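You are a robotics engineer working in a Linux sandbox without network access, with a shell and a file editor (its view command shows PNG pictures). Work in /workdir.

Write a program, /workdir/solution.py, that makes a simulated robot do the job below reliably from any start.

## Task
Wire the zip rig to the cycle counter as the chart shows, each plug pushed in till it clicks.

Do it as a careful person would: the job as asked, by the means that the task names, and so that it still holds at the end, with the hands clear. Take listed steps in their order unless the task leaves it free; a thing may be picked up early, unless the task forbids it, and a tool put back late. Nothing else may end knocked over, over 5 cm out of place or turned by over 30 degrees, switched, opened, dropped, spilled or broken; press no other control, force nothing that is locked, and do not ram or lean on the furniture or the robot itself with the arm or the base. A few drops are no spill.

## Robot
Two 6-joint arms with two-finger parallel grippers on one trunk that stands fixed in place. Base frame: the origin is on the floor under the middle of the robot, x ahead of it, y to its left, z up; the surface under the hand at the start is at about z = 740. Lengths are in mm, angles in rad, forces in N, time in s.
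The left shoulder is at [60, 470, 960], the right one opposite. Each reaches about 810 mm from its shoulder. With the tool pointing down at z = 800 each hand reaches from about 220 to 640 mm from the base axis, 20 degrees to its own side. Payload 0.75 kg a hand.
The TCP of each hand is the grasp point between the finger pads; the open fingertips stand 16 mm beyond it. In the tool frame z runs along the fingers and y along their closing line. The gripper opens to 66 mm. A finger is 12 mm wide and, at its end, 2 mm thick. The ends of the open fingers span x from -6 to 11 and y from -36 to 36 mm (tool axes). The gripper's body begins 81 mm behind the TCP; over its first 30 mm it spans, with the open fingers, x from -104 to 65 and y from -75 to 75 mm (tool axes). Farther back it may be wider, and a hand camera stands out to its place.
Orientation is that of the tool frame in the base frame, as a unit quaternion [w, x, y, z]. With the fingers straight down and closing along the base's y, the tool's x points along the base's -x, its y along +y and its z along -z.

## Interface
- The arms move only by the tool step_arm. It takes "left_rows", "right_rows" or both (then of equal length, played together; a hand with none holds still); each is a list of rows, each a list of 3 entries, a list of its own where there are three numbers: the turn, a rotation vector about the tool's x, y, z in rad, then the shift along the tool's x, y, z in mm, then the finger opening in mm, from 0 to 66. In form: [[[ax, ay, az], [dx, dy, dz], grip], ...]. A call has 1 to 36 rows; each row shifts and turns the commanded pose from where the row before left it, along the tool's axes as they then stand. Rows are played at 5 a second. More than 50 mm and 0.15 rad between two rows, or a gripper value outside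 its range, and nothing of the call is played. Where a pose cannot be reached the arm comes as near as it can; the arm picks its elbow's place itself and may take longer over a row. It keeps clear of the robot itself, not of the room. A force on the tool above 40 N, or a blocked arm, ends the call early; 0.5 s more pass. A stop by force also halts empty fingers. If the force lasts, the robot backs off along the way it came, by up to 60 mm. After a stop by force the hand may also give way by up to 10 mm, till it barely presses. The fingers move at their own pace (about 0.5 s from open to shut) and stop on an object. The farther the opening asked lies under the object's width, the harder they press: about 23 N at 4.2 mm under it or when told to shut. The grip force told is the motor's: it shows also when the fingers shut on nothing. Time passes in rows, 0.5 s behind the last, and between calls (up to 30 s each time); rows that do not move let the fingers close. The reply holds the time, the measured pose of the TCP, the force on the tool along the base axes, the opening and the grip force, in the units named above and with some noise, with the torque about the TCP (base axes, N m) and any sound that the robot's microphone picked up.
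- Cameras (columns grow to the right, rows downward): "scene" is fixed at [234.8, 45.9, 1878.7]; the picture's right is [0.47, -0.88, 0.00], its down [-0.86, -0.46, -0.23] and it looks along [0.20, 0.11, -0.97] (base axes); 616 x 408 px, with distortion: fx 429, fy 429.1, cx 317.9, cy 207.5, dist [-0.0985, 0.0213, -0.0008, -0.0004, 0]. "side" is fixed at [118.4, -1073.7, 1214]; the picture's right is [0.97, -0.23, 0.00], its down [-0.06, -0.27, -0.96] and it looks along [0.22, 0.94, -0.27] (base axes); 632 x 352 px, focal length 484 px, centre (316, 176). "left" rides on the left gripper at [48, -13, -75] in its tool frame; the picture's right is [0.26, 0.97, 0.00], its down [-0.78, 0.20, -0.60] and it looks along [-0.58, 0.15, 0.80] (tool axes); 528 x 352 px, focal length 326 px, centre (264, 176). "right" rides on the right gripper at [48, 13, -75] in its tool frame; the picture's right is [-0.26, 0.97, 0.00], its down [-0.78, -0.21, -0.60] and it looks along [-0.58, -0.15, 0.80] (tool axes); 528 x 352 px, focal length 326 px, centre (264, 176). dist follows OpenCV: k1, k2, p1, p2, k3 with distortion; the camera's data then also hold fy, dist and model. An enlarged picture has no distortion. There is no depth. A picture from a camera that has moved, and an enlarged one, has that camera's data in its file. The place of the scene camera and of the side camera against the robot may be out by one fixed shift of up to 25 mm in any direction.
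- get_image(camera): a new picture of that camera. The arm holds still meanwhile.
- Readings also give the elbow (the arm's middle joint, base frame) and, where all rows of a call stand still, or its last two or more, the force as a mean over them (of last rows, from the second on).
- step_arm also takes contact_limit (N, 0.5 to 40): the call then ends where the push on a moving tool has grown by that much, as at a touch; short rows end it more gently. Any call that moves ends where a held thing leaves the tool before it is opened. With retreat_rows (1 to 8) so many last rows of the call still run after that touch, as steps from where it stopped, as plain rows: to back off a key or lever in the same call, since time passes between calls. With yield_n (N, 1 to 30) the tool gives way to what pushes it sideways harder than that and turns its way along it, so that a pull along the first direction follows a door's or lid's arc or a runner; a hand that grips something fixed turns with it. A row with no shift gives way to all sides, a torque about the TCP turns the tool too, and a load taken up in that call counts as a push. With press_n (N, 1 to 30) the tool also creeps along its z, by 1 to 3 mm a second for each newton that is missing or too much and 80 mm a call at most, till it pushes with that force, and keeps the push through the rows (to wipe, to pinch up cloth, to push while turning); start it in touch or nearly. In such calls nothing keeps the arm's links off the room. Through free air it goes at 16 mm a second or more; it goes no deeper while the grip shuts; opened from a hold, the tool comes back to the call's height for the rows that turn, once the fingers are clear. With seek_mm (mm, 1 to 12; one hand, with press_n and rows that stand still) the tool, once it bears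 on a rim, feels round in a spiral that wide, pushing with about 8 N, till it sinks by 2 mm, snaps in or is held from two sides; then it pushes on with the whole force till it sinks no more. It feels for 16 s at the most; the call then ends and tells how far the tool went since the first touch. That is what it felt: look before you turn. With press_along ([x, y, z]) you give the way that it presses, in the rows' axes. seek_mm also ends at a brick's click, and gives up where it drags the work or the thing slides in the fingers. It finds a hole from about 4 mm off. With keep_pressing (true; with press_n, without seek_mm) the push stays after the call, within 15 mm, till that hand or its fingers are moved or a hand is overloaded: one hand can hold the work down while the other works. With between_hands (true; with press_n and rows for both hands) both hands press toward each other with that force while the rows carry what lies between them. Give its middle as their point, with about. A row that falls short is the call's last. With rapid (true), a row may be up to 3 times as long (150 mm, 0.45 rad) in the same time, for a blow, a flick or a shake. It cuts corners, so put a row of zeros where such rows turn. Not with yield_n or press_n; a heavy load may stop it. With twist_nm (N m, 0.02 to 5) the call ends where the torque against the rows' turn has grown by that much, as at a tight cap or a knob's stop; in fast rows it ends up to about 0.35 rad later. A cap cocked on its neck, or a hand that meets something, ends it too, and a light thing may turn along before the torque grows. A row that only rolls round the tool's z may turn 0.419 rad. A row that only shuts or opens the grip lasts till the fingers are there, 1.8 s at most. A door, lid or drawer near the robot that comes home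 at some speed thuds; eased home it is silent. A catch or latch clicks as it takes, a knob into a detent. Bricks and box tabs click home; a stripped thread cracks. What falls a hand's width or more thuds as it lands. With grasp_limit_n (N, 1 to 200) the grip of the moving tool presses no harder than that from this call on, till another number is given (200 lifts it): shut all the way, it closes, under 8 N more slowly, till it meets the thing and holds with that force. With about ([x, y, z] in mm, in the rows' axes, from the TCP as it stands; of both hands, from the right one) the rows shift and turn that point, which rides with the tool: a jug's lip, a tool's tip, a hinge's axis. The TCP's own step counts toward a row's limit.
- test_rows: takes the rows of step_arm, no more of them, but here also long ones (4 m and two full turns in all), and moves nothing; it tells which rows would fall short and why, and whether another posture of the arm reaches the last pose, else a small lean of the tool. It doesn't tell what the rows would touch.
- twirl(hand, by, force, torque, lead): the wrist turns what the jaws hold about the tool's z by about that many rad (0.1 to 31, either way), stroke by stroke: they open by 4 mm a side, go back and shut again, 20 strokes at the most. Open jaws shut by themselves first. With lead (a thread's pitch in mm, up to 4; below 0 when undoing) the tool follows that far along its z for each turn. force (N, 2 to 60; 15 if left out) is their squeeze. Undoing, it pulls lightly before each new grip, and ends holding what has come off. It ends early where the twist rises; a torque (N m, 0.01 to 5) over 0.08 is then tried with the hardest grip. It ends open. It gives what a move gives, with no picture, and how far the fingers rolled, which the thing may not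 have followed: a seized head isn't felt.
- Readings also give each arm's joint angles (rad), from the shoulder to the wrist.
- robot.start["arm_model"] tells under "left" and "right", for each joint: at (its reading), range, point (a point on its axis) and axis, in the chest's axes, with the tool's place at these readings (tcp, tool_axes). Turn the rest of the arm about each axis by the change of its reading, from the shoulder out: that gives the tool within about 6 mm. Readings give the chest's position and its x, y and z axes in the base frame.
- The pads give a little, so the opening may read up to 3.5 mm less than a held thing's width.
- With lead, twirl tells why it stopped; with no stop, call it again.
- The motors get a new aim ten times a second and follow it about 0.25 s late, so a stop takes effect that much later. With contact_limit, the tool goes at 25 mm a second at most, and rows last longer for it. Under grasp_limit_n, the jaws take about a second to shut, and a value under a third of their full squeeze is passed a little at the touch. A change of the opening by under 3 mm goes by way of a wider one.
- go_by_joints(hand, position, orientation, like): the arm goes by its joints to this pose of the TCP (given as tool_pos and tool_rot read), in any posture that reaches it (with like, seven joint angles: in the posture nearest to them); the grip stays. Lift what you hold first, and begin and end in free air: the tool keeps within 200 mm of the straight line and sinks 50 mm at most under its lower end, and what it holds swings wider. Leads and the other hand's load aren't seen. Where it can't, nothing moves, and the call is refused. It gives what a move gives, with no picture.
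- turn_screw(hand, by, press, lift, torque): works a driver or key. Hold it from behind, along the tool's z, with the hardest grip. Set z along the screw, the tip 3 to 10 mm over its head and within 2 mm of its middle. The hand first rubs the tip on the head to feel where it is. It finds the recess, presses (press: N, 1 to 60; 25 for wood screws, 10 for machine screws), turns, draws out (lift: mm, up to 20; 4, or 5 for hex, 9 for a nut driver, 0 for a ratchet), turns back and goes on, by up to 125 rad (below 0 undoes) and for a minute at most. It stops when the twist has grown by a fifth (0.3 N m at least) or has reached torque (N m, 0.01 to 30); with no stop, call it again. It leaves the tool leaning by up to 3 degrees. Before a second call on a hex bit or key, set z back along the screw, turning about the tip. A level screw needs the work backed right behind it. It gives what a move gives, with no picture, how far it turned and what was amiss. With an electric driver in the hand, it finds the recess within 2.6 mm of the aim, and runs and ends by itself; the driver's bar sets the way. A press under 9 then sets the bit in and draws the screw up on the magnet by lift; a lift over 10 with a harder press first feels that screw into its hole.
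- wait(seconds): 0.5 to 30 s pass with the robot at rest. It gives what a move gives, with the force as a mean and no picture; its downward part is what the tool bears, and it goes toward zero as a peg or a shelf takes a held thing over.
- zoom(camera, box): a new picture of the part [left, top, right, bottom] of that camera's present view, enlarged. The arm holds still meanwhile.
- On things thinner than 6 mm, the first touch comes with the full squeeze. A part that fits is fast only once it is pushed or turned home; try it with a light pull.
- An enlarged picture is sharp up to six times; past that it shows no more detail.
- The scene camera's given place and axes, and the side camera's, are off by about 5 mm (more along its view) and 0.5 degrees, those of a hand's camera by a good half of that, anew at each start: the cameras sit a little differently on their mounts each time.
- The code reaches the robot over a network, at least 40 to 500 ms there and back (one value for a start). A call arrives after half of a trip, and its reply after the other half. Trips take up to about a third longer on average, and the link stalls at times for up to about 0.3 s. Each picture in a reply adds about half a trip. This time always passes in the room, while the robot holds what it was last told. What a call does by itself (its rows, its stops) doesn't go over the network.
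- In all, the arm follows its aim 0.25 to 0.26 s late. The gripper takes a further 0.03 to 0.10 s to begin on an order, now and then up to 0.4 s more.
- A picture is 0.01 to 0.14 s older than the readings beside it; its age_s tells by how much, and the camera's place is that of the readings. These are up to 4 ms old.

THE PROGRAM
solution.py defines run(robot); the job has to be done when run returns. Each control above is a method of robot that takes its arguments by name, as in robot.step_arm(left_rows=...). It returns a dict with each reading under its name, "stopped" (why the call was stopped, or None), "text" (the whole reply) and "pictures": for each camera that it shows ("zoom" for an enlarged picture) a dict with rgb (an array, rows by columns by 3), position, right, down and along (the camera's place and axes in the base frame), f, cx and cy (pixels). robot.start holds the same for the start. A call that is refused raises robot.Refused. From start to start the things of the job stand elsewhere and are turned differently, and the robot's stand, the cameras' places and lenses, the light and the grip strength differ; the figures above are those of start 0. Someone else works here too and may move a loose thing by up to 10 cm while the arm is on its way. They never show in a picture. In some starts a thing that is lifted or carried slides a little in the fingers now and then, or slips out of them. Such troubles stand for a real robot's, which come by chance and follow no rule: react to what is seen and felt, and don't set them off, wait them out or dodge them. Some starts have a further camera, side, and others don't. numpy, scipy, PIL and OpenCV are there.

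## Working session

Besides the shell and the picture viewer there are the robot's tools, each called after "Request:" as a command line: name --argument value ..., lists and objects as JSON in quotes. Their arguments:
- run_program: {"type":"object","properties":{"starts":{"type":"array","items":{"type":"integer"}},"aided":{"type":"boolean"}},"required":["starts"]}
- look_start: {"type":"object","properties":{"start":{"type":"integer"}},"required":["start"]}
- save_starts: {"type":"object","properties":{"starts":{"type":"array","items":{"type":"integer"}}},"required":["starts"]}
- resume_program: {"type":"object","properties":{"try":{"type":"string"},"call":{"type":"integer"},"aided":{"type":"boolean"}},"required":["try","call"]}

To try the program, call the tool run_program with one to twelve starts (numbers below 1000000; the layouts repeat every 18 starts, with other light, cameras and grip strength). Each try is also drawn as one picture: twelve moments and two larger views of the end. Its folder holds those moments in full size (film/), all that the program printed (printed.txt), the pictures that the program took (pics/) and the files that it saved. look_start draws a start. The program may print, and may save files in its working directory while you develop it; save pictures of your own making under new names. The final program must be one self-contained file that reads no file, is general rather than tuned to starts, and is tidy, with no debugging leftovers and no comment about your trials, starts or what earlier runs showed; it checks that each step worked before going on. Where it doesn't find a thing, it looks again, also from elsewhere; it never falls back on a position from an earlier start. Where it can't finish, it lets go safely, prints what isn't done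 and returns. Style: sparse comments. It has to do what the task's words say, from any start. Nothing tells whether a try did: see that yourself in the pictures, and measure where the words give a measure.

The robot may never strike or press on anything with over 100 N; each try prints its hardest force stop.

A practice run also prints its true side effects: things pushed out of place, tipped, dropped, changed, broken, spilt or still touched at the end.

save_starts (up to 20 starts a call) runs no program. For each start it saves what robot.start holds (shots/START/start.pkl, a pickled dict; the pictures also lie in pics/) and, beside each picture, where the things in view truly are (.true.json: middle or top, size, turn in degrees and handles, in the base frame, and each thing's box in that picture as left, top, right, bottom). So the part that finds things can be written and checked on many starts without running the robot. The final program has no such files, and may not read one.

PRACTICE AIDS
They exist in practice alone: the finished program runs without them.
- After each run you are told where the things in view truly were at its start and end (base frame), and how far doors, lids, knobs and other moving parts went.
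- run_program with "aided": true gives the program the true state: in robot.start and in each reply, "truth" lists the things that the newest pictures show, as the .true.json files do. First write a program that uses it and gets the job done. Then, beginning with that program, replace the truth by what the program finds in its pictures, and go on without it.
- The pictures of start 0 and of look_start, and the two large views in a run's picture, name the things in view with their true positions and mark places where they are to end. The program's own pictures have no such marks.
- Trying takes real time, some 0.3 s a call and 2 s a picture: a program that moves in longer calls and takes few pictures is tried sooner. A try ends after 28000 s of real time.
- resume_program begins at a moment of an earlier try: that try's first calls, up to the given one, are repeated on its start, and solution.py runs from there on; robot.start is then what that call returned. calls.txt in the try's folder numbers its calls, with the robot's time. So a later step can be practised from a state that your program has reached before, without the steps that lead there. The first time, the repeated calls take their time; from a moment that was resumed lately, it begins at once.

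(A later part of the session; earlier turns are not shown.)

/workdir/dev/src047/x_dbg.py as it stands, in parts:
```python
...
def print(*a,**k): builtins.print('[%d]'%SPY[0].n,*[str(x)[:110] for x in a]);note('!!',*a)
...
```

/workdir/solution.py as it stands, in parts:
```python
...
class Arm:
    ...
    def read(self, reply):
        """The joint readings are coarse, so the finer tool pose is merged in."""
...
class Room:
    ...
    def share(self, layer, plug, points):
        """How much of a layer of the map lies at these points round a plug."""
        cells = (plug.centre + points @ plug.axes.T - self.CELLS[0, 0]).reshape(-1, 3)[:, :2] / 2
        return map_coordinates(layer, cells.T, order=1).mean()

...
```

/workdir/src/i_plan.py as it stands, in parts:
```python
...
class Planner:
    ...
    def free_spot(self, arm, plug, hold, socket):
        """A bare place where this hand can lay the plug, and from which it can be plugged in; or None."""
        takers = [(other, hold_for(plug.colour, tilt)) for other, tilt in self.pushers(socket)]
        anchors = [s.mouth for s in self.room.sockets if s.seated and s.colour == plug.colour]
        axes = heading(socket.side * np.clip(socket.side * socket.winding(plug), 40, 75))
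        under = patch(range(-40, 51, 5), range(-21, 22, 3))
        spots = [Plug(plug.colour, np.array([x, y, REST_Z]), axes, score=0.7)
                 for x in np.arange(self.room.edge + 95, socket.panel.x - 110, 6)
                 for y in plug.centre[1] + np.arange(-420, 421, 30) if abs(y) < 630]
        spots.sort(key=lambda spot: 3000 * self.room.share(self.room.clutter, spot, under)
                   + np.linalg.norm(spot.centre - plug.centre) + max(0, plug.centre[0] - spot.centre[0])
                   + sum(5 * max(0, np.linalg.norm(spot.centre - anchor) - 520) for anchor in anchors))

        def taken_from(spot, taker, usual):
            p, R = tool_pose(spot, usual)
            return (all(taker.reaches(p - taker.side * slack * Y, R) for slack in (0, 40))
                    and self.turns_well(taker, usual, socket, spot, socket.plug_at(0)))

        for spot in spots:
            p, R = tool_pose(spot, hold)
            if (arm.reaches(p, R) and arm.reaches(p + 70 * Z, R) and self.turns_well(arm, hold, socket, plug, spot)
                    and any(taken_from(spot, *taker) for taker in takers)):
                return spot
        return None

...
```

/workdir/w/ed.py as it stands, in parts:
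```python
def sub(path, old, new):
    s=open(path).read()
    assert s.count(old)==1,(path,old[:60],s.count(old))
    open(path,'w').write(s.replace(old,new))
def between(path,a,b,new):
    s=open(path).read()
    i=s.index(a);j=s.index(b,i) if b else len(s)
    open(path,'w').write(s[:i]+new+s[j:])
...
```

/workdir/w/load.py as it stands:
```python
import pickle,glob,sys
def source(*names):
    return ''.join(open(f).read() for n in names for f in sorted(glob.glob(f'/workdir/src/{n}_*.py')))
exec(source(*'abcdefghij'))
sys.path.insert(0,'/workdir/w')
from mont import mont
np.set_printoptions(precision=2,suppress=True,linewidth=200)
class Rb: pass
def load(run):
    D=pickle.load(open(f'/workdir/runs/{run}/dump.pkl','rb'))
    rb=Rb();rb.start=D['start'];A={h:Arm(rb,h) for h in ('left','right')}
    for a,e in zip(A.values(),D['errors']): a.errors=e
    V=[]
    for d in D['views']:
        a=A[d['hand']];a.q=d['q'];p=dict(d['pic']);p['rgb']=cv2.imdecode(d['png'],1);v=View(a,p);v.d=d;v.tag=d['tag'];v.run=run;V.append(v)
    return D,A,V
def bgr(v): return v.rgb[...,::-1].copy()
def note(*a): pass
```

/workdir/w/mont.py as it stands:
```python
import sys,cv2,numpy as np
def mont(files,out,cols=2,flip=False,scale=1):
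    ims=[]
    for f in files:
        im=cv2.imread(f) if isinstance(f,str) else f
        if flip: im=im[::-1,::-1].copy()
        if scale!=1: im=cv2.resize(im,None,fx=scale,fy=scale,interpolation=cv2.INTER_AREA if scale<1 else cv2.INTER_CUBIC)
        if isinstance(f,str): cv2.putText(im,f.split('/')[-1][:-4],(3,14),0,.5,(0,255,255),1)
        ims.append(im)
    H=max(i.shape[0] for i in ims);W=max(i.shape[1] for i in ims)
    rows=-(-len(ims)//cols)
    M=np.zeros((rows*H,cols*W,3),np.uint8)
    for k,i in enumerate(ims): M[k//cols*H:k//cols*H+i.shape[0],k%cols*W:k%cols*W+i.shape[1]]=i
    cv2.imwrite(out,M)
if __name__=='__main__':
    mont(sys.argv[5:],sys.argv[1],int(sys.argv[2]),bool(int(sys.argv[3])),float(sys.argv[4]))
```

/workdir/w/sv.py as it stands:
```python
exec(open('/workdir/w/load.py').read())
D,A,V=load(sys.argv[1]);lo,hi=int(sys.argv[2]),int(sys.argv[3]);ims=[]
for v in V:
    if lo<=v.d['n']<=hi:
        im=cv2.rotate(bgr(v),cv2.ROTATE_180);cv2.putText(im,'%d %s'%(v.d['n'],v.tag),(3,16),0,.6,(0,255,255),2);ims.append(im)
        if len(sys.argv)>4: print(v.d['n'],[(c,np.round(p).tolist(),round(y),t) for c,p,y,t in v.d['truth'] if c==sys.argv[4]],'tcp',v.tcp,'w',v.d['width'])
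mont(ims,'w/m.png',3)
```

```bash
cd /workdir; grep -c DROPPED runs/050_*/log.txt | tr '\n' ' '; echo; python3 - <<'E'
import glob,re,numpy as np
r=np.array([[float(m[1]),float(m[2]),float(m[3])] for f in glob.glob('runs/050_*/log.txt') for l in open(f) if (m:=re.search(r'lead (\d+) felt (\S+) (\S+)',l))])
print(len(r),'felt err pct',np.percentile(r[:,1],[0,1,50,99,100]),'abs',np.percentile(abs(r[:,1]),[50,99,100]))
big=r[abs(r[:,2])>0.06];print(len(big),'big: err',np.percentile(abs(big[:,1]),[50,99,100]),'hyp',np.percentile(abs(big[:,2]),[50,100]),'maxlead',r[:,0].max())
E
python3 w/sp.py 050; python3 w/ez.py 050 | head -11 | cut -c1-150
```

```text
runs/050_start261/log.txt:0 runs/050_start264/log.txt:0 runs/050_start269/log.txt:0 runs/050_start270/log.txt:0 runs/050_start271/log.txt:0 runs/050_start272/log.txt:0 runs/050_start273/log.txt:0 runs/050_start274/log.txt:0 runs/050_start276/log.txt:0 runs/050_start279/log.txt:0 runs/050_start282/log.txt:0 runs/050_start297/log.txt:0 
1776 felt err pct [-0.031   -0.02     0.003    0.02625  0.042  ] abs [0.007 0.028 0.042]
285 big: err [0.007 0.03  0.032] hyp [0.076 0.126] maxlead 93.0
23
050_start261 green  anchored 0 inward  150 dx  -76 -> moved  36 turned   24 [461. 308.]
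050_start297 green  anchored 0 inward  150 dx  -76 -> moved  41 turned   27 [461. 309.]
050_start297 white  anchored 0 inward  150 dx  -43 -> moved  10 turned   -3 [ 341. -121.]
050_start261 white  anchored 0 inward  149 dx  -44 -> moved  46 turned   37 [ 341. -122.]
050_start269 orange anchored 0 inward  121 dx -130 -> moved  16 turned    2 [357. 341.]
050_start273 yellow anchored 0 inward  121 dx   73 -> moved   8 turned   -3 [ 285. -145.]
050_start269 yellow anchored 0 inward   30 dx   67 -> moved  14 turned   -5 [291. 448.]
050_start269 yellow anchored 0 inward    1 dx   92 -> moved  16 turned    1 [ 285. -160.]
050_start279 orange anchored 0 inward   -1 dx -106 -> moved  15 turned    1 [461. 548.]
050_start279 white  anchored 1 inward  120 dx  -42 -> moved  10 turned    2 [ 341. -136.]
050_start270 white  anchored 1 inward  119 dx   12 -> moved  12 turned  -10 [359. -98.]
050_start276 white  anchored 1 inward   92 dx   11 -> moved   5 turned   -6 [377. -90.]
050_start272 white  anchored 1 inward   63 dx   39 -> moved  13 turned   -3 [ 285. -143.]
050_start272 yellow anchored 1 inward   30 dx   72 -> moved  15 turned  -16 [303. 472.]
050_start282 red    anchored 1 inward   30 dx   14 -> moved  34 turned   -9 [345. 222.]
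050_start261 orange anchored 1 inward   29 dx  -44 -> moved  31 turned -138 [443. -51.]
050_start279 orange anchored 1 inward   29 dx  -70 -> moved  16 turned  -18 [455. -67.]
050_start297 orange anchored 1 inward  -59 dx  -26 -> moved  18 turned  -32 [ 461. -142.]
120
left -50 40 n 7 steps 12.6 force 8.6 depth 30.3 retreat -0.1 Fx -0 wy -0.2 wz -0.4 Fmax 31 | sd ret 0.2 wy 1.5 min ret -0.5 corr 0.26
left 40 130 n 18 steps 12.9 force 8.9 depth 30.1 retreat -0.2 Fx 1 wy -0.8 wz -0.5 Fmax 29 | sd ret 0.2 wy 1.9 min ret -0.5 corr -0.19
left 130 300 n 32 steps 13.7 force 10.3 depth 29.9 retreat -0.1 Fx 1 wy 0.0 wz -1.2 Fmax 26 | sd ret 0.3 wy 2.3 min ret -0.7 corr 0.23
left 300 500 n 26 steps 15.3 force 12.7 depth 30.1 retreat -0.3 Fx 2 wy -0.2 wz -2.9 Fmax 29 | sd ret 0.2 wy 2.4 min ret -0.6 corr -0.20
right -200 -50 n 20 steps 13.6 force 9.0 depth 30.4 retreat -0.3 Fx 2 wy 0.1 wz -1.4 Fmax 29 | sd ret 0.2 wy 3.0 min ret -0.8 corr -0.32
right -50 40 n 15 steps 12.9 force 7.9 depth 30.2 retreat -0.1 Fx 4 wy 0.6 wz 0.6 Fmax 30 | sd ret 0.2 wy 2.7 min ret -0.6 corr 0.11
right 523.6 -77.4 13 12.0 31.2 -0.8 0.4 1.5 -1.1 050_start264 29.9
left 576.7 243.0 13 10.0 29.2 -0.7 2.1 -4.8 0.6 050_start270 28.8
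left 530.8 237.1 13 14.0 29.9 -0.7 0.9 -1.8 -1.7 050_start273 33.6
left 516.3 143.5 14 12.0 30.3 -0.6 -2.2 2.0 -1.8 050_start271 34.6
```

```bash
cd /workdir; for s in 261 279; do grep -B7 -A1 "didn't get down" runs/050_start$s/log.txt | cut -c1-150; done; python3 w/sv.py 050_start279 345 362 green
```

```text
[392] search 1 (285, 195, 0, 0.6)
[395] search 1 (285, 305, 0, 0.6)
[398] == 2 green [407.7 312.9 746.7] 159 [572.6 337.6 780. ]
[404] grip left 0 [22.  8.] True 2.59 clutter 0.0 False
[405] pre 0.78 [408.  314.6 747.9] [0.3 1.8 1.1] 4.24
[406] gap 169.49
[407] down [ 3.7  1.  -5.4] [ 6.5 -2.2  6.5]
[407] !! green plug: the fingers didn't get down beside it
[408] search 1 (285, 415, 0, 0.6)
[337]   aim 30.5 f 10 -> 28.8 off [0.  0.6 0.3] [-0.4  0.1  0.1] F [-34.5 -14.9   7.4] w 13.2 lead 80 felt -0.014 0.109
[339]   aim 28.8 f 0 -> 28.8 off [0.1 0.7 0.2] [ 0.4  0.7 -0.6] F [6.1 5.7 1.1] w 13.2 lead 23 felt 0.003 0.078
[342] == 4 green [ 523.2 -181.4  746.8] -99 [574.5 -63.1 780. ]
[349] grip right 0 [22.  8.] True 3.74 clutter 0.0 False
[350] pre 1.0 [ 523.9 -187.5  747. ] [-0.1 -1.2  0.1] -0.62
[353] gap 261.93
[354] down [ 3.1 -1.1 -9.1] [12.2 10.  -1.6]
[354] !! green plug: the fingers didn't get down beside it
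[359] == 4 green [ 523.8 -186.6  747. ] -103 [574.5 -63.1 780. ]
346 [('green', [567.0, 335.0, 780.0], 0, 91), ('green', [519.0, -199.0, 747.0], -104, 90)] tcp [ 406.93 -172.96  989.4 ] w 65.7
350 [('green', [567.0, 335.0, 780.0], 0, 91), ('green', [519.0, -199.0, 747.0], -104, 90)] tcp [ 523.41 -173.27  794.76] w 23.1
359 [('green', [567.0, 335.0, 780.0], 0, 91), ('green', [519.0, -199.0, 747.0], -104, 90)] tcp [ 393.87 -164.01  986.74] w 66.0
362 [('green', [567.0, 335.0, 780.0], 0, 91), ('green', [519.0, -199.0, 747.0], -104, 90)] tcp [ 407.96 -180.87  986.69] w 66.0
```

```bash
cd /workdir; cat > /tmp/e.py <<'E'
exec(open('/workdir/w/ed.py').read())
between(p,'        spots.sort(key=','        def taken_from','''
        def cost(spot):
            """Moving a plug inward or toward the robot gives its lead slack, on which it may spring round."""
            shift = spot.centre - plug.centre
            return (np.linalg.norm(shift) + max(0, -shift[0]) + max(0, -socket.side * shift[1])
                    + 3000 * self.room.share(self.room.clutter, spot, under)
                    + sum(5 * max(0, np.linalg.norm(spot.centre - anchor) - 520) for anchor in anchors))

''')
sub(p,'        for spot in spots:\n','        for spot in sorted(spots, key=cost):\n')
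E
python3 /tmp/e.py; sed -n '/def free_spot/,/return None/p' src/i_plan.py; python3 mkfinal.py; rm -rf dev/src051; cp -r src dev/src051; cp solution.py dev/final_c.py; grep -n -E "DBG|truth|open\(|note\(" solution.py | head; sed -n '/^class Push/,/def advance/p' solution.py
```

```text
    def free_spot(self, arm, plug, hold, socket):
        """A bare place where this hand can lay the plug, and from which it can be plugged in; or None."""
        takers = [(other, hold_for(plug.colour, tilt)) for other, tilt in self.pushers(socket)]
        anchors = [s.mouth for s in self.room.sockets if s.seated and s.colour == plug.colour]
        axes = heading(socket.side * np.clip(socket.side * socket.winding(plug), 40, 75))
        under = patch(range(-40, 51, 5), range(-21, 22, 3))
        spots = [Plug(plug.colour, np.array([x, y, REST_Z]), axes, score=0.7)
                 for x in np.arange(self.room.edge + 95, socket.panel.x - 110, 6)
                 for y in plug.centre[1] + np.arange(-420, 421, 30) if abs(y) < 630]

        def cost(spot):
            """Moving a plug inward or toward the robot gives its lead slack, on which it may spring round."""
            shift = spot.centre - plug.centre
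            return (np.linalg.norm(shift) + max(0, -shift[0]) + max(0, -socket.side * shift[1])
                    + 3000 * self.room.share(self.room.clutter, spot, under)
                    + sum(5 * max(0, np.linalg.norm(spot.centre - anchor) - 520) for anchor in anchors))

        def taken_from(spot, taker, usual):
            p, R = tool_pose(spot, usual)
            return (all(taker.reaches(p - taker.side * slack * Y, R) for slack in (0, 40))
                    and self.turns_well(taker, usual, socket, spot, socket.plug_at(0)))

        for spot in sorted(spots, key=cost):
            p, R = tool_pose(spot, hold)
            if (arm.reaches(p, R) and arm.reaches(p + 70 * Z, R) and self.turns_well(arm, hold, socket, plug, spot)
                    and any(taken_from(spot, *taker) for taker in takers)):
                return spot
        return None
unused ['_', '__init__']
undefined []
1560 lines; long: []
872:    def note(self, view, least):
1296:            self.room.note(view, least)
class Push:
    """Guides a held plug along a socket's axis. The arm is soft, so the command leads by what the push bends it."""

    STAND_OFF = -24.0
    ENTERED = 6.0
    MOST = 20.0
    LEASH = 92.0  # a command much farther ahead of the tool counts as a blocked arm

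    def __init__(self, arm, hold, socket, offset):
        self.arm, self.hold, self.socket = arm, hold, socket
        self.offset = offset + [0, 0.6 * arm.side, -0.2]  # a push bends the arm inward

    def pose(self, depth):
        p, R = tool_pose(self.socket.plug_at(depth, self.socket.roll), self.hold)
        return p + self.offset, R

    @property
    def depth(self):
        return self.socket.depth(in_room(self.hold, *self.arm.pose()))

    def face(self, way):
        """Sets the arm's friction for going in (1), staying (0) or coming out (-1)."""
        self.arm.sense = way * np.sign(self.arm.ik(*self.pose(20)) - self.arm.ik(*self.pose(10)))

    def command(self, depth, force):
        arm = self.arm
        q = arm.ik(*self.pose(depth))
        command = q + arm.lag(q, arm.give(q, self.socket.mouth, force * self.socket.axis))
        lead = np.linalg.norm(arm.fk(command)[0] - arm.fk(arm.q)[0])
        command[0] = arm.q[0] + (command[0] - arm.q[0]) * self.LEASH / max(lead, self.LEASH)
        return command

    def play(self, command, rows):
        """The robot may drop a command that leads far, without a word. The first joint's strain shows it."""
        arm = self.arm
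        dropped = arm.q + command - arm.command
        arm.play(np.linspace(arm.command, command, rows + 1)[1:])
        felt = arm.q[0] - arm.give(arm.q, arm.pose()[0], arm.force)[0]
        if abs(felt - dropped[0]) + 0.05 < abs(felt - command[0]):
            arm.command = dropped

    def step(self, depth, force, rows=2):
        self.play(self.command(depth, force), rows)

    def advance(self, by, force):
```

Request:
run_program --starts '[275,277,278,280,281,283,284,285,286,287,288,315]'

```text
start 275: the program ran to its end; ended at 696 s after 515 calls; force stops 0; side effects: none; picture: runs/051_start275/film.png
truly, at the start (base frame, mm): red lead middle [338.0, 122.0, 743.0]; red plug middle [325.0, 455.0, 747.0], turned 2.0 degrees; red plug middle [352.0, -210.0, 747.0], turned -178.0 degrees; yellow lead middle [221.0, 46.0, 743.0]; yellow plug middle [242.0, 378.0, 747.0], turned -3.0 degrees; yellow plug middle [201.0, -286.0, 747.0], turned 176.0 degrees; green lead middle [371.0, 119.0, 745.0]; green plug middle [371.0, 448.0, 747.0], turned 1.0 degrees; green plug middle [423.0, -204.0, 747.0], turned -172.0 degrees; white lead middle [397.0, -40.0, 743.0]; white plug middle [462.0, 286.0, 747.0], turned -12.0 degrees; white plug middle [339.0, -368.0, 747.0], turned 170.0 degrees; orange lead middle [468.0, 44.0, 743.0]; orange plug middle [439.0, 376.0, 747.0], turned 5.0 degrees; orange plug middle [497.0, -288.0, 747.0], turned -175.0 degrees
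truly, at the end (base frame, mm): red lead middle [370.0, 120.0, 757.0]; red plug middle [517.0, 325.0, 780.0], turned -90.0 degrees; red plug middle [517.0, -75.0, 780.0], turned -90.0 degrees; yellow lead middle [351.0, 138.0, 757.0]; yellow plug middle [517.0, 280.0, 780.0], turned -90.0 degrees; yellow plug middle [517.0, 15.0, 780.0], turned -90.0 degrees; green lead middle [373.0, 27.0, 756.0]; green plug middle [517.0, 235.0, 780.0], turned -90.0 degrees; green plug middle [517.0, -165.0, 780.0], turned -90.0 degrees; white lead middle [367.0, 29.0, 756.0]; white plug middle [517.0, 190.0, 780.0], turned -90.0 degrees; white plug middle [517.0, -30.0, 780.0], turned -90.0 degrees; orange lead middle [441.0, 32.0, 756.0]; orange plug middle [517.0, 145.0, 780.0], turned -90.0 degrees; orange plug middle [517.0, -120.0, 780.0], turned -90.0 degrees
All ten plugs are home.

start 277: the program ran to its end; ended at 668 s after 526 calls; force stops 0; side effects: none; picture: runs/051_start277/film.png
truly, at the start (base frame, mm): red lead middle [448.0, 186.0, 743.0]; red plug middle [423.0, 518.0, 747.0], turned 5.0 degrees; red plug middle [475.0, -146.0, 747.0], turned -176.0 degrees; yellow lead middle [228.0, 87.0, 743.0]; yellow plug middle [203.0, 419.0, 747.0], turned 4.0 degrees; yellow plug middle [254.0, -245.0, 747.0], turned -176.0 degrees; green lead middle [423.0, -34.0, 743.0]; green plug middle [367.0, 294.0, 747.0], turned 10.0 degrees; green plug middle [479.0, -363.0, 747.0], turned -170.0 degrees; white lead middle [338.0, 101.0, 743.0]; white plug middle [321.0, 434.0, 747.0], turned 3.0 degrees; white plug middle [355.0, -231.0, 747.0], turned -177.0 degrees; orange lead middle [493.0, 10.0, 743.0]; orange plug middle [498.0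, 339.0, 747.0], turned -12.0 degrees; orange plug middle [536.0, -320.0, 747.0], turned -171.0 degrees
truly, at the end (base frame, mm): red lead middle [369.0, 121.0, 755.0]; red plug middle [517.0, 325.0, 780.0], turned -90.0 degrees; red plug middle [517.0, -75.0, 780.0], turned -90.0 degrees; yellow lead middle [350.0, 137.0, 757.0]; yellow plug middle [517.0, 280.0, 780.0], turned -90.0 degrees; yellow plug middle [517.0, 15.0, 780.0], turned -90.0 degrees; green lead middle [373.0, 20.0, 756.0]; green plug middle [517.0, 235.0, 780.0], turned -90.0 degrees; green plug middle [517.0, -165.0, 780.0], turned -90.0 degrees; white lead middle [350.0, 90.0, 758.0]; white plug middle [517.0, 190.0, 780.0], turned -90.0 degrees; white plug middle [517.0, -30.0, 780.0], turned -90.0 degrees; orange lead middle [370.0, 46.0, 757.0]; orange plug middle [517.0, 145.0, 780.0], turned -90.0 degrees; orange plug middle [517.0, -120.0, 780.0], turned -90.0 degrees
All ten plugs are home.

start 278: the program ran to its end; ended at 744 s after 558 calls; force stops 0; side effects: none; picture: runs/051_start278/film.png
truly, at the start (base frame, mm): red lead middle [408.0, 0.0, 743.0]; red plug middle [345.0, 322.0, 747.0], turned 7.0 degrees; red plug middle [473.0, -321.0, 747.0], turned -179.0 degrees; yellow lead middle [264.0, -17.0, 743.0]; yellow plug middle [227.0, 314.0, 747.0], turned 7.0 degrees; yellow plug middle [303.0, -348.0, 747.0], turned -173.0 degrees; green lead middle [502.0, 34.0, 743.0]; green plug middle [488.0, 366.0, 747.0], turned 2.0 degrees; green plug middle [515.0, -299.0, 747.0], turned -178.0 degrees; white lead middle [290.0, 146.0, 743.0]; white plug middle [279.0, 479.0, 747.0], turned 2.0 degrees; white plug middle [301.0, -187.0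, 747.0], turned -178.0 degrees; orange lead middle [403.0, 114.0, 744.0]; orange plug middle [379.0, 445.0, 747.0], turned 6.0 degrees; orange plug middle [442.0, -215.0, 747.0], turned -167.0 degrees
truly, at the end (base frame, mm): red lead middle [376.0, 105.0, 755.0]; red plug middle [517.0, 325.0, 780.0], turned -90.0 degrees; red plug middle [517.0, -75.0, 780.0], turned -90.0 degrees; yellow lead middle [349.0, 148.0, 757.0]; yellow plug middle [517.0, 280.0, 780.0], turned -90.0 degrees; yellow plug middle [517.0, 15.0, 780.0], turned -90.0 degrees; green lead middle [373.0, 51.0, 755.0]; green plug middle [517.0, 235.0, 780.0], turned -90.0 degrees; green plug middle [517.0, -165.0, 780.0], turned -91.0 degrees; white lead middle [345.0, 83.0, 757.0]; white plug middle [517.0, 190.0, 780.0], turned -90.0 degrees; white plug middle [517.0, -30.0, 780.0], turned -90.0 degrees; orange lead middle [353.0, 11.0, 756.0]; orange plug middle [517.0, 145.0, 780.0], turned -90.0 degrees; orange plug middle [517.0, -120.0, 780.0], turned -90.0 degrees
yellow plug: stopped in row 1 (right hand): the arm was blocked; the commanded pose is now the measured one
yellow plug: stopped in row 1 (right hand): the arm was blocked; the commanded pose is now the measured one
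All ten plugs are home.

start 280: the program ran to its end; ended at 855 s after 555 calls; force stops 1, the hardest at 40 N; side effects: none; picture: runs/051_start280/film.png
truly, at the start (base frame, mm): red lead middle [347.0, 175.0, 743.0]; red plug middle [351.0, 508.0, 747.0], turned -1.0 degrees; red plug middle [341.0, -158.0, 747.0], turned 179.0 degrees; yellow lead middle [237.0, 220.0, 743.0]; yellow plug middle [255.0, 552.0, 747.0], turned -3.0 degrees; yellow plug middle [220.0, -113.0, 747.0], turned 177.0 degrees; green lead middle [332.0, 20.0, 749.0]; green plug middle [288.0, 332.0, 749.0], turned 32.0 degrees; green plug middle [276.0, -295.0, 747.0], turned 152.0 degrees; white lead middle [310.0, 166.0, 744.0]; white plug middle [312.0, 497.0, 747.0], turned 0.0 degrees; white plug middle [281.0, -161.0, 747.0], turned 161.0 degrees; orange lead middle [432.0, 132.0, 743.0]; orange plug middle [428.0, 465.0, 747.0], turned 1.0 degrees; orange plug middle [436.0, -201.0, 747.0], turned -179.0 degrees
truly, at the end (base frame, mm): red lead middle [371.0, 165.0, 753.0]; red plug middle [517.0, 375.0, 780.0], turned -90.0 degrees; red plug middle [517.0, -25.0, 780.0], turned -90.0 degrees; yellow lead middle [354.0, 226.0, 756.0]; yellow plug middle [517.0, 330.0, 780.0], turned -90.0 degrees; yellow plug middle [517.0, 65.0, 780.0], turned -90.0 degrees; green lead middle [387.0, 106.0, 760.0]; green plug middle [517.0, 285.0, 780.0], turned -90.0 degrees; green plug middle [517.0, -115.0, 780.0], turned -90.0 degrees; white lead middle [358.0, 175.0, 755.0]; white plug middle [517.0, 240.0, 780.0], turned -90.0 degrees; white plug middle [517.0, 20.0, 780.0], turned -90.0 degrees; orange lead middle [367.0, 110.0, 755.0]; orange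 plug middle [517.0, 195.0, 780.0], turned -90.0 degrees; orange plug middle [517.0, -70.0, 780.0], turned -90.0 degrees
yellow plug: stopped in row 2 (left hand): the force on the tool passed its limit at 40 N (the readings are from after the stop); the commanded pose is now the measured one
All ten plugs are home.

start 281: the program ran to its end; ended at 770 s after 562 calls; force stops 0; side effects: none; picture: runs/051_start281/film.png
truly, at the start (base frame, mm): red lead middle [328.0, 0.0, 744.0]; red plug middle [396.0, 322.0, 747.0], turned -18.0 degrees; red plug middle [307.0, -329.0, 747.0], turned 176.0 degrees; yellow lead middle [226.0, 83.0, 743.0]; yellow plug middle [211.0, 416.0, 747.0], turned 3.0 degrees; yellow plug middle [242.0, -249.0, 747.0], turned -177.0 degrees; green lead middle [356.0, 89.0, 743.0]; green plug middle [344.0, 419.0, 747.0], turned 0.0 degrees; green plug middle [325.0, -240.0, 747.0], turned 176.0 degrees; white lead middle [284.0, 116.0, 743.0]; white plug middle [287.0, 449.0, 747.0], turned -1.0 degrees; white plug middle [281.0, -217.0, 747.0], turned 179.0 degrees; orange lead middle [485.0, 71.0, 743.0]; orange plug middle [453.0, 403.0, 747.0], turned 6.0 degrees; orange plug middle [519.0, -260.0, 747.0], turned -174.0 degrees
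truly, at the end (base frame, mm): red lead middle [373.0, 159.0, 756.0]; red plug middle [516.0, 375.0, 780.0], turned -90.0 degrees; red plug middle [517.0, -25.0, 780.0], turned -90.0 degrees; yellow lead middle [349.0, 182.0, 759.0]; yellow plug middle [516.0, 330.0, 780.0], turned -90.0 degrees; yellow plug middle [517.0, 65.0, 780.0], turned -90.0 degrees; green lead middle [378.0, 109.0, 756.0]; green plug middle [517.0, 285.0, 780.0], turned -90.0 degrees; green plug middle [517.0, -115.0, 780.0], turned -90.0 degrees; white lead middle [349.0, 148.0, 756.0]; white plug middle [517.0, 240.0, 780.0], turned -90.0 degrees; white plug middle [517.0, 20.0, 780.0], turned -90.0 degrees; orange lead middle [354.0, 74.0, 755.0]; orange plug middle [517.0, 195.0, 780.0], turned -90.0 degrees; orange plug middle [517.0, -70.0, 780.0], turned -90.0 degrees
All ten plugs are home.

start 283: the program ran to its end; ended at 682 s after 537 calls; force stops 0; side effects: none; picture: runs/051_start283/film.png
truly, at the start (base frame, mm): red lead middle [314.0, -93.0, 743.0]; red plug middle [331.0, 239.0, 747.0], turned -3.0 degrees; red plug middle [297.0, -426.0, 747.0], turned 177.0 degrees; yellow lead middle [210.0, -99.0, 743.0]; yellow plug middle [206.0, 234.0, 747.0], turned 2.0 degrees; green lead middle [361.0, 44.0, 743.0]; green plug middle [362.0, 377.0, 747.0], turned 0.0 degrees; green plug middle [359.0, -289.0, 747.0], turned 180.0 degrees; white lead middle [226.0, -3.0, 743.0]; white plug middle [210.0, 329.0, 747.0], turned 10.0 degrees; white plug middle [236.0, -336.0, 747.0], turned -178.0 degrees; orange lead middle [457.0, 87.0, 743.0]; orange plug middle [469.0, 420.0, 747.0], turned -2.0 degrees; orange plug middle [446.0,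 -246.0, 747.0], turned 178.0 degrees
truly, at the end (base frame, mm): red lead middle [370.0, 70.0, 758.0]; red plug middle [517.0, 275.0, 780.0], turned -90.0 degrees; red plug middle [517.0, -125.0, 780.0], turned -90.0 degrees; yellow lead middle [349.0, 83.0, 759.0]; yellow plug middle [517.0, 230.0, 780.0], turned -89.0 degrees; yellow plug middle [517.0, -35.0, 780.0], turned -90.0 degrees; green lead middle [370.0, -16.0, 754.0]; green plug middle [517.0, 185.0, 780.0], turned -89.0 degrees; green plug middle [517.0, -215.0, 780.0], turned -90.0 degrees; white lead middle [349.0, 47.0, 755.0]; white plug middle [517.0, 140.0, 780.0], turned -90.0 degrees; white plug middle [517.0, -80.0, 780.0], turned -90.0 degrees; orange lead middle [352.0, -33.0, 755.0]; orange plug middle [517.0, 95.0, 780.0], turned -90.0 degrees; orange plug middle [517.0, -170.0, 780.0], turned -90.0 degrees
All ten plugs are home.

start 284: the program ran to its end; ended at 762 s after 515 calls; force stops 1, the hardest at 40 N; side effects: none; picture: runs/051_start284/film.png
truly, at the start (base frame, mm): red lead middle [280.0, 23.0, 745.0]; red plug middle [299.0, 345.0, 747.0], turned -17.0 degrees; red plug middle [301.0, -303.0, 747.0], turned 175.0 degrees; yellow lead middle [247.0, 98.0, 743.0]; yellow plug middle [256.0, 431.0, 747.0], turned -1.0 degrees; yellow plug middle [239.0, -235.0, 747.0], turned 178.0 degrees; green lead middle [436.0, 232.0, 743.0]; green plug middle [419.0, 563.0, 747.0], turned 5.0 degrees; green plug middle [464.0, -99.0, 747.0], turned -176.0 degrees; white lead middle [314.0, 141.0, 743.0]; white plug middle [321.0, 472.0, 747.0], turned -1.0 degrees; white plug middle [258.0, -183.0, 747.0], turned 164.0 degrees; orange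 lead middle [442.0, 58.0, 744.0]; orange plug middle [458.0, 390.0, 747.0], turned -2.0 degrees; orange plug middle [431.0, -275.0, 747.0], turned 178.0 degrees
truly, at the end (base frame, mm): red lead middle [370.0, 173.0, 757.0]; red plug middle [517.0, 375.0, 780.0], turned -90.0 degrees; red plug middle [517.0, -25.0, 780.0], turned -90.0 degrees; yellow lead middle [350.0, 188.0, 757.0]; yellow plug middle [517.0, 330.0, 780.0], turned -90.0 degrees; yellow plug middle [517.0, 65.0, 780.0], turned -90.0 degrees; green lead middle [370.0, 88.0, 754.0]; green plug middle [517.0, 285.0, 780.0], turned -90.0 degrees; green plug middle [517.0, -115.0, 780.0], turned -90.0 degrees; white lead middle [345.0, 128.0, 756.0]; white plug middle [517.0, 240.0, 780.0], turned -90.0 degrees; white plug middle [517.0, 20.0, 780.0], turned -90.0 degrees; orange lead middle [351.0, 71.0, 755.0]; orange plug middle [517.0, 195.0, 780.0], turned -90.0 degrees; orange plug middle [517.0, -70.0, 780.0], turned -90.0 degrees
orange plug: stopped in row 2 (left hand): the force on the tool passed its limit at 40 N (the readings are from after the stop); the commanded pose is now the measured one
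All ten plugs are home.

start 285: the program ran to its end; ended at 729 s after 531 calls; force stops 0; side effects: none; picture: runs/051_start285/film.png
truly, at the start (base frame, mm): red lead middle [353.0, -43.0, 744.0]; red plug middle [334.0, 286.0, 747.0], turned -1.0 degrees; red plug middle [380.0, -371.0, 747.0], turned 174.0 degrees; yellow lead middle [244.0, -52.0, 743.0]; yellow plug middle [213.0, 279.0, 747.0], turned 6.0 degrees; yellow plug middle [276.0, -383.0, 747.0], turned -174.0 degrees; green lead middle [493.0, 191.0, 743.0]; green plug middle [494.0, 523.0, 747.0], turned 0.0 degrees; green plug middle [490.0, -143.0, 747.0], turned 180.0 degrees; white lead middle [284.0, 51.0, 744.0]; white plug middle [301.0, 378.0, 747.0], turned 6.0 degrees; white plug middle [208.0, -270.0, 747.0], turned 172.0 degrees; orange lead middle [388.0, 30.0, 743.0]; orange plug middle [442.0, 358.0, 747.0], turned -9.0 degrees; orange plug middle [341.0, -298.0, 747.0], turned 178.0 degrees
truly, at the end (base frame, mm): red lead middle [370.0, 120.0, 756.0]; red plug middle [517.0, 325.0, 780.0], turned -90.0 degrees; red plug middle [517.0, -75.0, 780.0], turned -90.0 degrees; yellow lead middle [349.0, 137.0, 759.0]; yellow plug middle [517.0, 280.0, 780.0], turned -90.0 degrees; yellow plug middle [517.0, 15.0, 780.0], turned -90.0 degrees; green lead middle [371.0, 39.0, 755.0]; green plug middle [517.0, 235.0, 780.0], turned -90.0 degrees; green plug middle [517.0, -165.0, 780.0], turned -90.0 degrees; white lead middle [350.0, 103.0, 756.0]; white plug middle [517.0, 190.0, 780.0], turned -90.0 degrees; white plug middle [517.0, -30.0, 780.0], turned -90.0 degrees; orange lead middle [357.0, 36.0, 755.0]; orange plug middle [517.0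, 145.0, 780.0], turned -90.0 degrees; orange plug middle [517.0, -120.0, 780.0], turned -90.0 degrees
All ten plugs are home.

start 286: the program ran to its end; ended at 798 s after 562 calls; force stops 0; side effects: none; picture: runs/051_start286/film.png
truly, at the start (base frame, mm): red lead middle [263.0, -21.0, 743.0]; red plug middle [310.0, 309.0, 747.0], turned -8.0 degrees; red plug middle [216.0, -351.0, 747.0], turned 172.0 degrees; yellow lead middle [239.0, 119.0, 743.0]; yellow plug middle [258.0, 451.0, 747.0], turned -2.0 degrees; yellow plug middle [200.0, -211.0, 747.0], turned 168.0 degrees; green lead middle [485.0, 47.0, 743.0]; green plug middle [474.0, 379.0, 747.0], turned 2.0 degrees; green plug middle [495.0, -286.0, 747.0], turned -178.0 degrees; white lead middle [322.0, 129.0, 743.0]; white plug middle [368.0, 459.0, 747.0], turned -8.0 degrees; white plug middle [276.0, -201.0, 747.0], turned 172.0 degrees; orange lead middle [425.0, 6.0, 743.0]; orange plug middle [432.0, 339.0, 747.0], turned -1.0 degrees; orange plug middle [418.0, -327.0, 747.0], turned 179.0 degrees
truly, at the end (base frame, mm): red lead middle [369.0, 122.0, 760.0]; red plug middle [517.0, 325.0, 780.0], turned -90.0 degrees; red plug middle [517.0, -75.0, 780.0], turned -90.0 degrees; yellow lead middle [352.0, 149.0, 755.0]; yellow plug middle [517.0, 280.0, 780.0], turned -90.0 degrees; yellow plug middle [517.0, 15.0, 780.0], turned -90.0 degrees; green lead middle [370.0, 38.0, 755.0]; green plug middle [517.0, 235.0, 780.0], turned -90.0 degrees; green plug middle [517.0, -165.0, 780.0], turned -91.0 degrees; white lead middle [346.0, 85.0, 756.0]; white plug middle [517.0, 190.0, 780.0], turned -90.0 degrees; white plug middle [517.0,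 -30.0, 780.0], turned -90.0 degrees; orange lead middle [351.0, 9.0, 755.0]; orange plug middle [517.0, 145.0, 780.0], turned -90.0 degrees; orange plug middle [517.0, -120.0, 780.0], turned -90.0 degrees
All ten plugs are home.

start 287: the program ran to its end; ended at 888 s after 584 calls; force stops 0; side effects: none; picture: runs/051_start287/film.png
truly, at the start (base frame, mm): red lead middle [329.0, 188.0, 743.0]; red plug middle [334.0, 521.0, 747.0], turned -1.0 degrees; red plug middle [325.0, -144.0, 747.0], turned -178.0 degrees; yellow lead middle [219.0, 162.0, 743.0]; yellow plug middle [233.0, 494.0, 747.0], turned -2.0 degrees; yellow plug middle [206.0, -171.0, 747.0], turned 178.0 degrees; green lead middle [369.0, 56.0, 743.0]; green plug middle [404.0, 379.0, 747.0], turned 4.0 degrees; green plug middle [337.0, -268.0, 747.0], turned -177.0 degrees; white lead middle [380.0, 267.0, 744.0]; white plug middle [387.0, 600.0, 747.0], turned -2.0 degrees; white plug middle [381.0, -66.0, 747.0], turned 179.0 degrees; orange lead middle [486.0, 139.0, 743.0]; orange plug middle [496.0, 472.0, 747.0], turned -2.0 degrees; orange plug middle [477.0, -194.0, 747.0], turned 178.0 degrees
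truly, at the end (base frame, mm): red lead middle [367.0, 220.0, 759.0]; red plug middle [516.0, 425.0, 780.0], turned -90.0 degrees; red plug middle [517.0, 25.0, 780.0], turned -90.0 degrees; yellow lead middle [349.0, 251.0, 758.0]; yellow plug middle [517.0, 380.0, 780.0], turned -90.0 degrees; yellow plug middle [517.0, 115.0, 780.0], turned -90.0 degrees; green lead middle [370.0, 138.0, 754.0]; green plug middle [517.0, 335.0, 780.0], turned -90.0 degrees; green plug middle [517.0, -65.0, 780.0], turned -91.0 degrees; white lead middle [367.0, 212.0, 756.0]; white plug middle [517.0, 290.0, 780.0], turned -90.0 degrees; white plug middle [517.0, 70.0, 780.0], turned -90.0 degrees; orange lead middle [356.0, 135.0, 755.0]; orange plug middle [517.0, 245.0, 780.0], turned -90.0 degrees; orange plug middle [517.0, -20.0, 780.0], turned -90.0 degrees
yellow plug: the left hand fell short of its aim
All ten plugs are home.

start 288: the program ran to its end; ended at 742 s after 530 calls; force stops 0; side effects: none; picture: runs/051_start288/film.png
truly, at the start (base frame, mm): red lead middle [449.0, 62.0, 744.0]; red plug middle [402.0, 390.0, 747.0], turned 9.0 degrees; red plug middle [505.0, -265.0, 747.0], turned -171.0 degrees; yellow lead middle [343.0, 285.0, 743.0]; yellow plug middle [388.0, 614.0, 747.0], turned -8.0 degrees; yellow plug middle [298.0, -45.0, 747.0], turned 173.0 degrees; green lead middle [455.0, 216.0, 743.0]; green plug middle [451.0, 545.0, 747.0], turned 3.0 degrees; green plug middle [432.0, -114.0, 747.0], turned -174.0 degrees; white lead middle [303.0, 101.0, 743.0]; white plug middle [258.0, 430.0, 747.0], turned 8.0 degrees; white plug middle [349.0, -229.0, 747.0], turned -172.0 degrees; orange lead middle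 [508.0, 246.0, 743.0]; orange plug middle [529.0, 578.0, 747.0], turned -4.0 degrees; orange plug middle [522.0, -85.0, 747.0], turned -171.0 degrees
truly, at the end (base frame, mm): red lead middle [426.0, 201.0, 756.0]; red plug middle [566.0, 425.0, 780.0], turned -90.0 degrees; red plug middle [567.0, 25.0, 780.0], turned -90.0 degrees; yellow lead middle [400.0, 258.0, 756.0]; yellow plug middle [567.0, 380.0, 780.0], turned -90.0 degrees; yellow plug middle [567.0, 115.0, 780.0], turned -90.0 degrees; green lead middle [464.0, 172.0, 754.0]; green plug middle [567.0, 335.0, 780.0], turned -90.0 degrees; green plug middle [567.0, -65.0, 780.0], turned -90.0 degrees; white lead middle [396.0, 173.0, 758.0]; white plug middle [567.0, 290.0, 780.0], turned -90.0 degrees; white plug middle [567.0, 70.0, 780.0], turned -90.0 degrees; orange lead middle [415.0, 116.0, 756.0]; orange plug middle [567.0, 245.0, 780.0], turned -90.0 degrees; orange plug middle [567.0, -20.0, 780.0], turned -90.0 degrees
All ten plugs are home.

start 315: the program ran to its end; ended at 1025 s after 720 calls; force stops 0; side effects: none; picture: runs/051_start315/film.png
truly, at the start (base frame, mm): red lead middle [402.0, 150.0, 743.0]; red plug middle [407.0, 483.0, 747.0], turned -1.0 degrees; red plug middle [398.0, -183.0, 747.0], turned 179.0 degrees; yellow lead middle [257.0, 112.0, 743.0]; yellow plug middle [257.0, 445.0, 747.0], turned 0.0 degrees; yellow plug middle [259.0, -221.0, 747.0], turned -180.0 degrees; green lead middle [546.0, 135.0, 743.0]; green plug middle [539.0, 467.0, 747.0], turned -1.0 degrees; green plug middle [520.0, -195.0, 747.0], turned 171.0 degrees; white lead middle [374.0, 49.0, 743.0]; white plug middle [367.0, 382.0, 747.0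], turned 1.0 degrees; white plug middle [382.0, -284.0, 747.0], turned -179.0 degrees; orange lead middle [542.0, 226.0, 744.0]; orange plug middle [570.0, 555.0, 747.0], turned -2.0 degrees; orange plug middle [512.0, -100.0, 747.0], turned -173.0 degrees
truly, at the end (base frame, mm): red lead middle [420.0, 217.0, 756.0]; red plug middle [567.0, 425.0, 780.0], turned -90.0 degrees; red plug middle [567.0, 25.0, 780.0], turned -90.0 degrees; yellow lead middle [402.0, 235.0, 756.0]; yellow plug middle [567.0, 380.0, 780.0], turned -90.0 degrees; yellow plug middle [567.0, 115.0, 780.0], turned -90.0 degrees; green lead middle [426.0, 150.0, 756.0]; green plug middle [567.0, 335.0, 780.0], turned -90.0 degrees; green plug middle [567.0, -65.0, 780.0], turned -90.0 degrees; white lead middle [396.0, 188.0, 757.0]; white plug middle [567.0, 290.0, 780.0], turned -90.0 degrees; white plug middle [567.0, 70.0, 780.0], turned -90.0 degrees; orange lead middle [416.0, 143.0, 757.0]; orange plug middle [567.0, 245.0, 780.0], turned -90.0 degrees; orange plug middle [567.0, -20.0, 780.0], turned -91.0 degrees
white plug: it isn't where it was seen
white plug: it isn't where it was seen
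All ten plugs are home.
```

View /workdir/runs/051_start315/film.png

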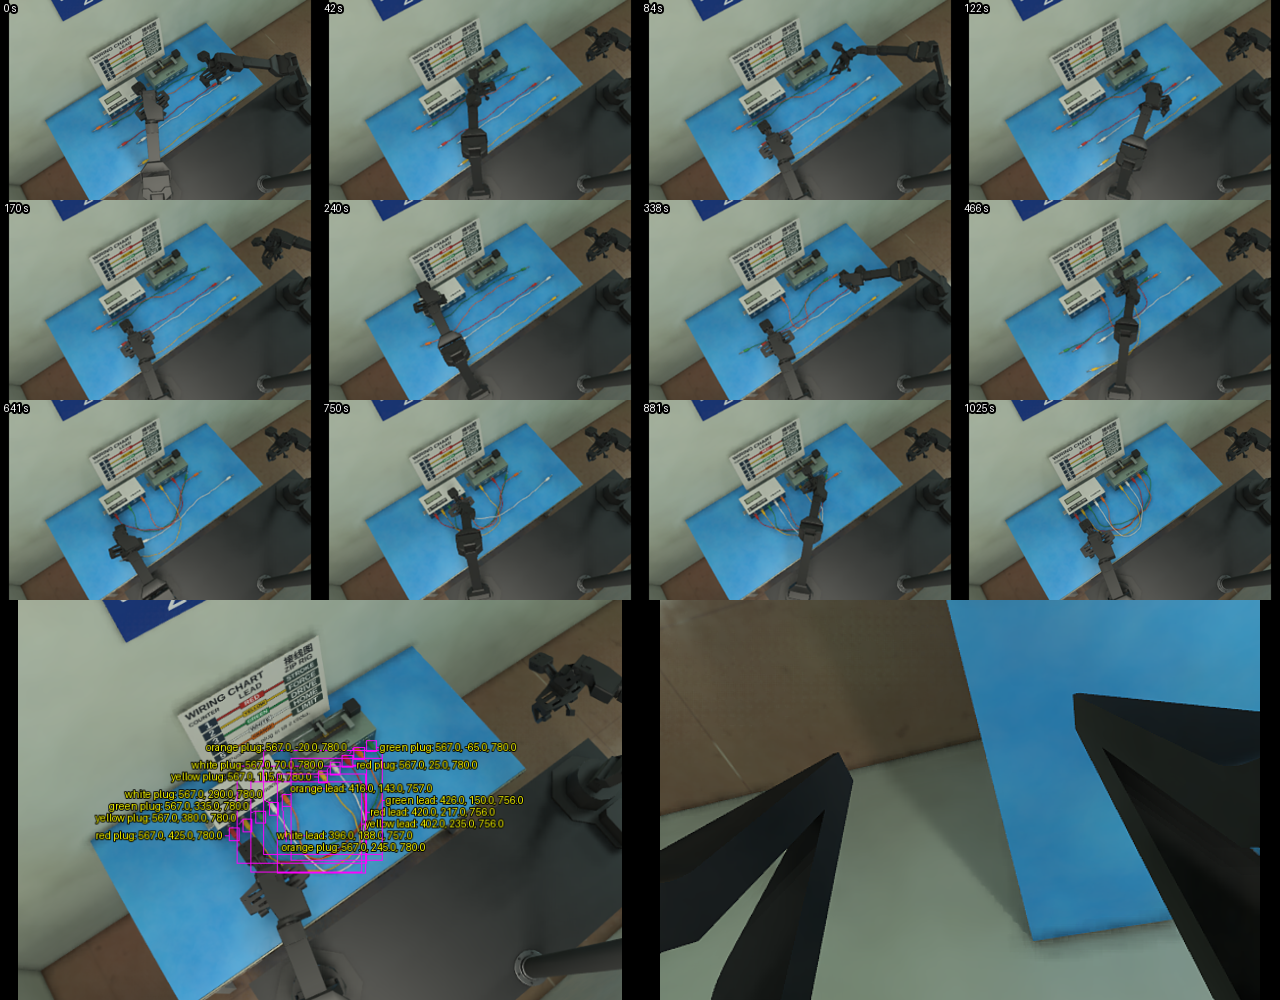

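```bash
cd /workdir; cmp solution.py runs/051_start315/solution.py && echo same; grep -n "#" solution.py | cut -c1-150; grep -n -i -E "start [0-9]|trial|earlier|layout|debug|pickle|imwrite|\.save|truth" solution.py; tail -12 solution.py; python3 - <<'E'
import glob,cv2,numpy as np,sys
sys.path.insert(0,'w')
from mont import mont
ims=[]
for r in ('278','280','284','287'):
    for f in sorted(glob.glob(f'runs/051_start{r}/pics/*.png'))[-2:]:
        im=cv2.rotate(cv2.imread(f),cv2.ROTATE_180);cv2.putText(im,r,(3,16),0,.6,(0,255,255),2);ims.append(im)
mont(ims,'w/end051.png',4)
E
```

```text
same
70:        self.errors = np.zeros(12)  # joint offsets, the camera's shift, the camera's turn
537:CLEAR = 0.6  # the score of a plug that is seen beyond doubt
538:LYING = np.array([8, 8, 1, 0.05, 0.05, 0.3])  # how freely a fit may shift and turn the plug
679:    value = cv2.morphologyEx(value, cv2.MORPH_OPEN, np.ones((3, 35)))  # wipes the lettering
914:    LEASH = 92.0  # a command much farther ahead of the tool counts as a blocked arm
918:        self.offset = offset + [0, 0.6 * arm.side, -0.2]  # a push bends the arm inward
1092:        if plug.score > CLEAR:  # the width between the fingers doesn't tell these parts from a cable
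1172:            shoves = min(ends) < min(brink, plug.centre[0])  # moving this end might shove the other off the table
1173:            # Handed over while its other end is loose, a plug springs round on the slack.
1200:    # Moving about
1242:    # Looking
1320:    # Handling
1493:    # The job
                self.park(self.out)
        for socket in self.room.open_sockets():
            box = "left" if socket.side > 0 else "right"
            print(f"Not done: no {socket.colour} plug in socket {socket.index + 1} from the left on the {box} box.")
        if not self.room.sockets:
            print("Not done: no lead is plugged in.")
        elif not self.room.open_sockets():
            print("All ten plugs are home.")


def run(robot):
    Job(robot).run()
```

View /workdir/w/end051.png

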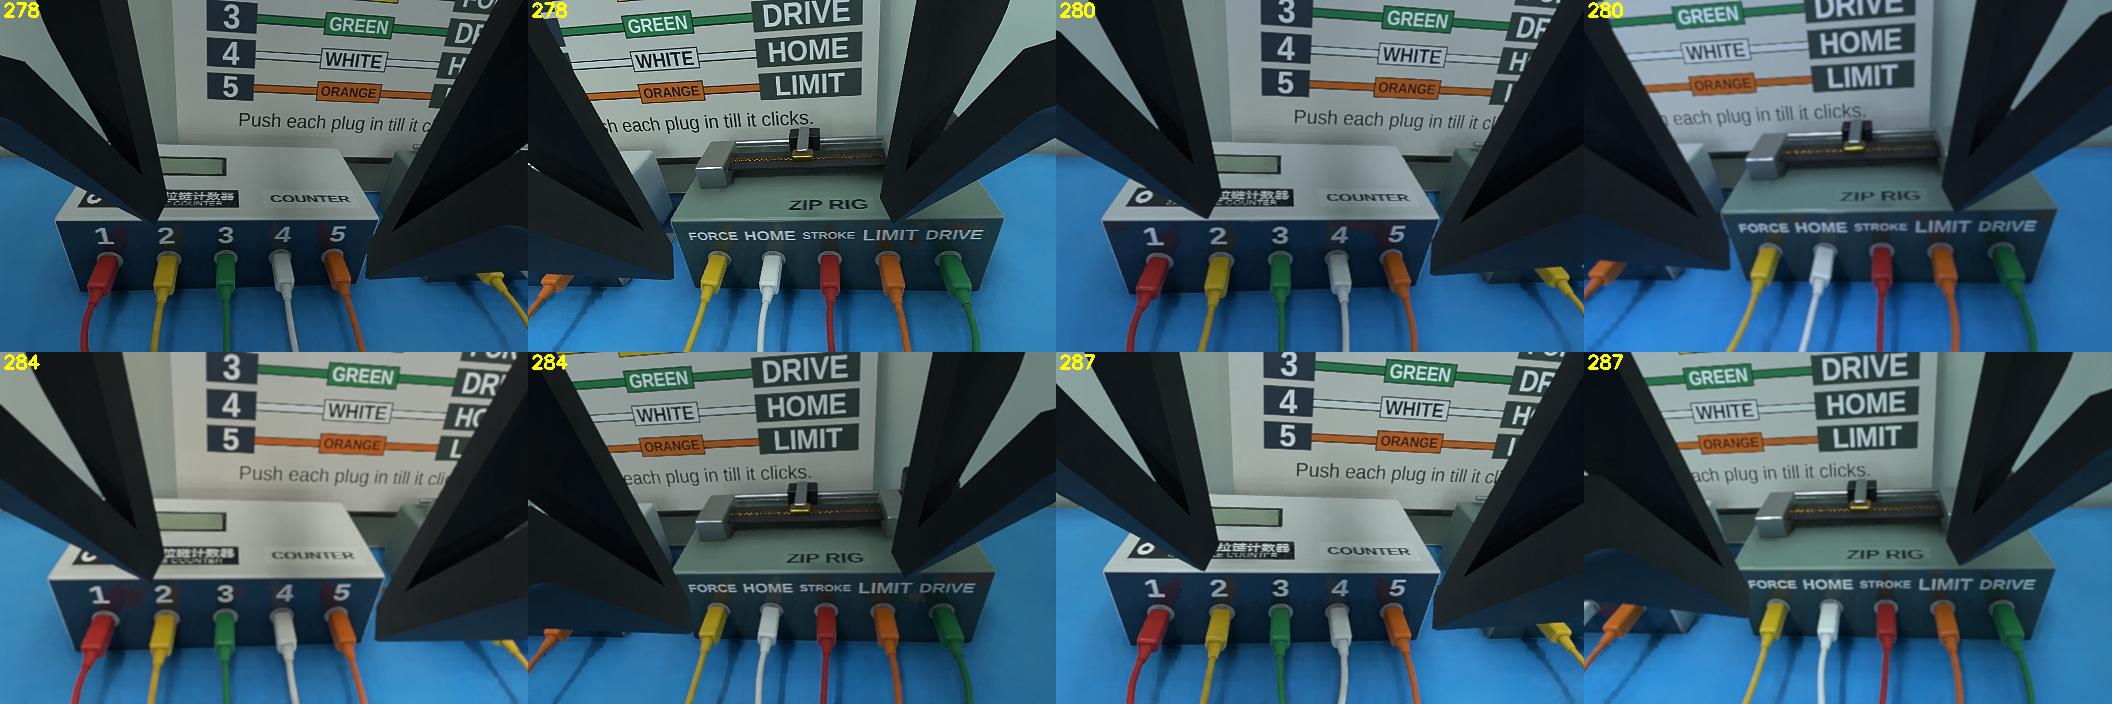

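```bash
cd /workdir; ls runs/051_start315/pics | head -4; ls runs/051_start315/pics/*.png | wc -l; for s in 278 280 284 287; do echo == $s; awk 'NF>4' runs/051_start$s/calls.txt | head -4 | cut -c1-150; done; python3 - <<'E'
import glob,json,cv2,numpy as np,sys
sys.path.insert(0,'w')
from mont import mont
ims=[]
for f in sorted(glob.glob('runs/051_start315/pics/*.png')):
    j=json.load(open(f[:-4]+'.json'));p=j['position']
    if p[2]<900 and 'zoom' not in f and j['along'][2]<-0.5:
        im=cv2.resize(cv2.rotate(cv2.imread(f),cv2.ROTATE_180),None,fx=.6,fy=.6);cv2.putText(im,f.split('/')[-1][:-4]+' %d,%d'%(p[0],p[1]),(3,16),0,.5,(0,255,255),2);ims.append(im)
print(len(ims));mont(ims[-20:],'w/h315.png',5)
E
```

```text
000_left.json
000_left.png
000_right.json
000_right.png
101
== 278
== 280
== 284
== 287
10
```

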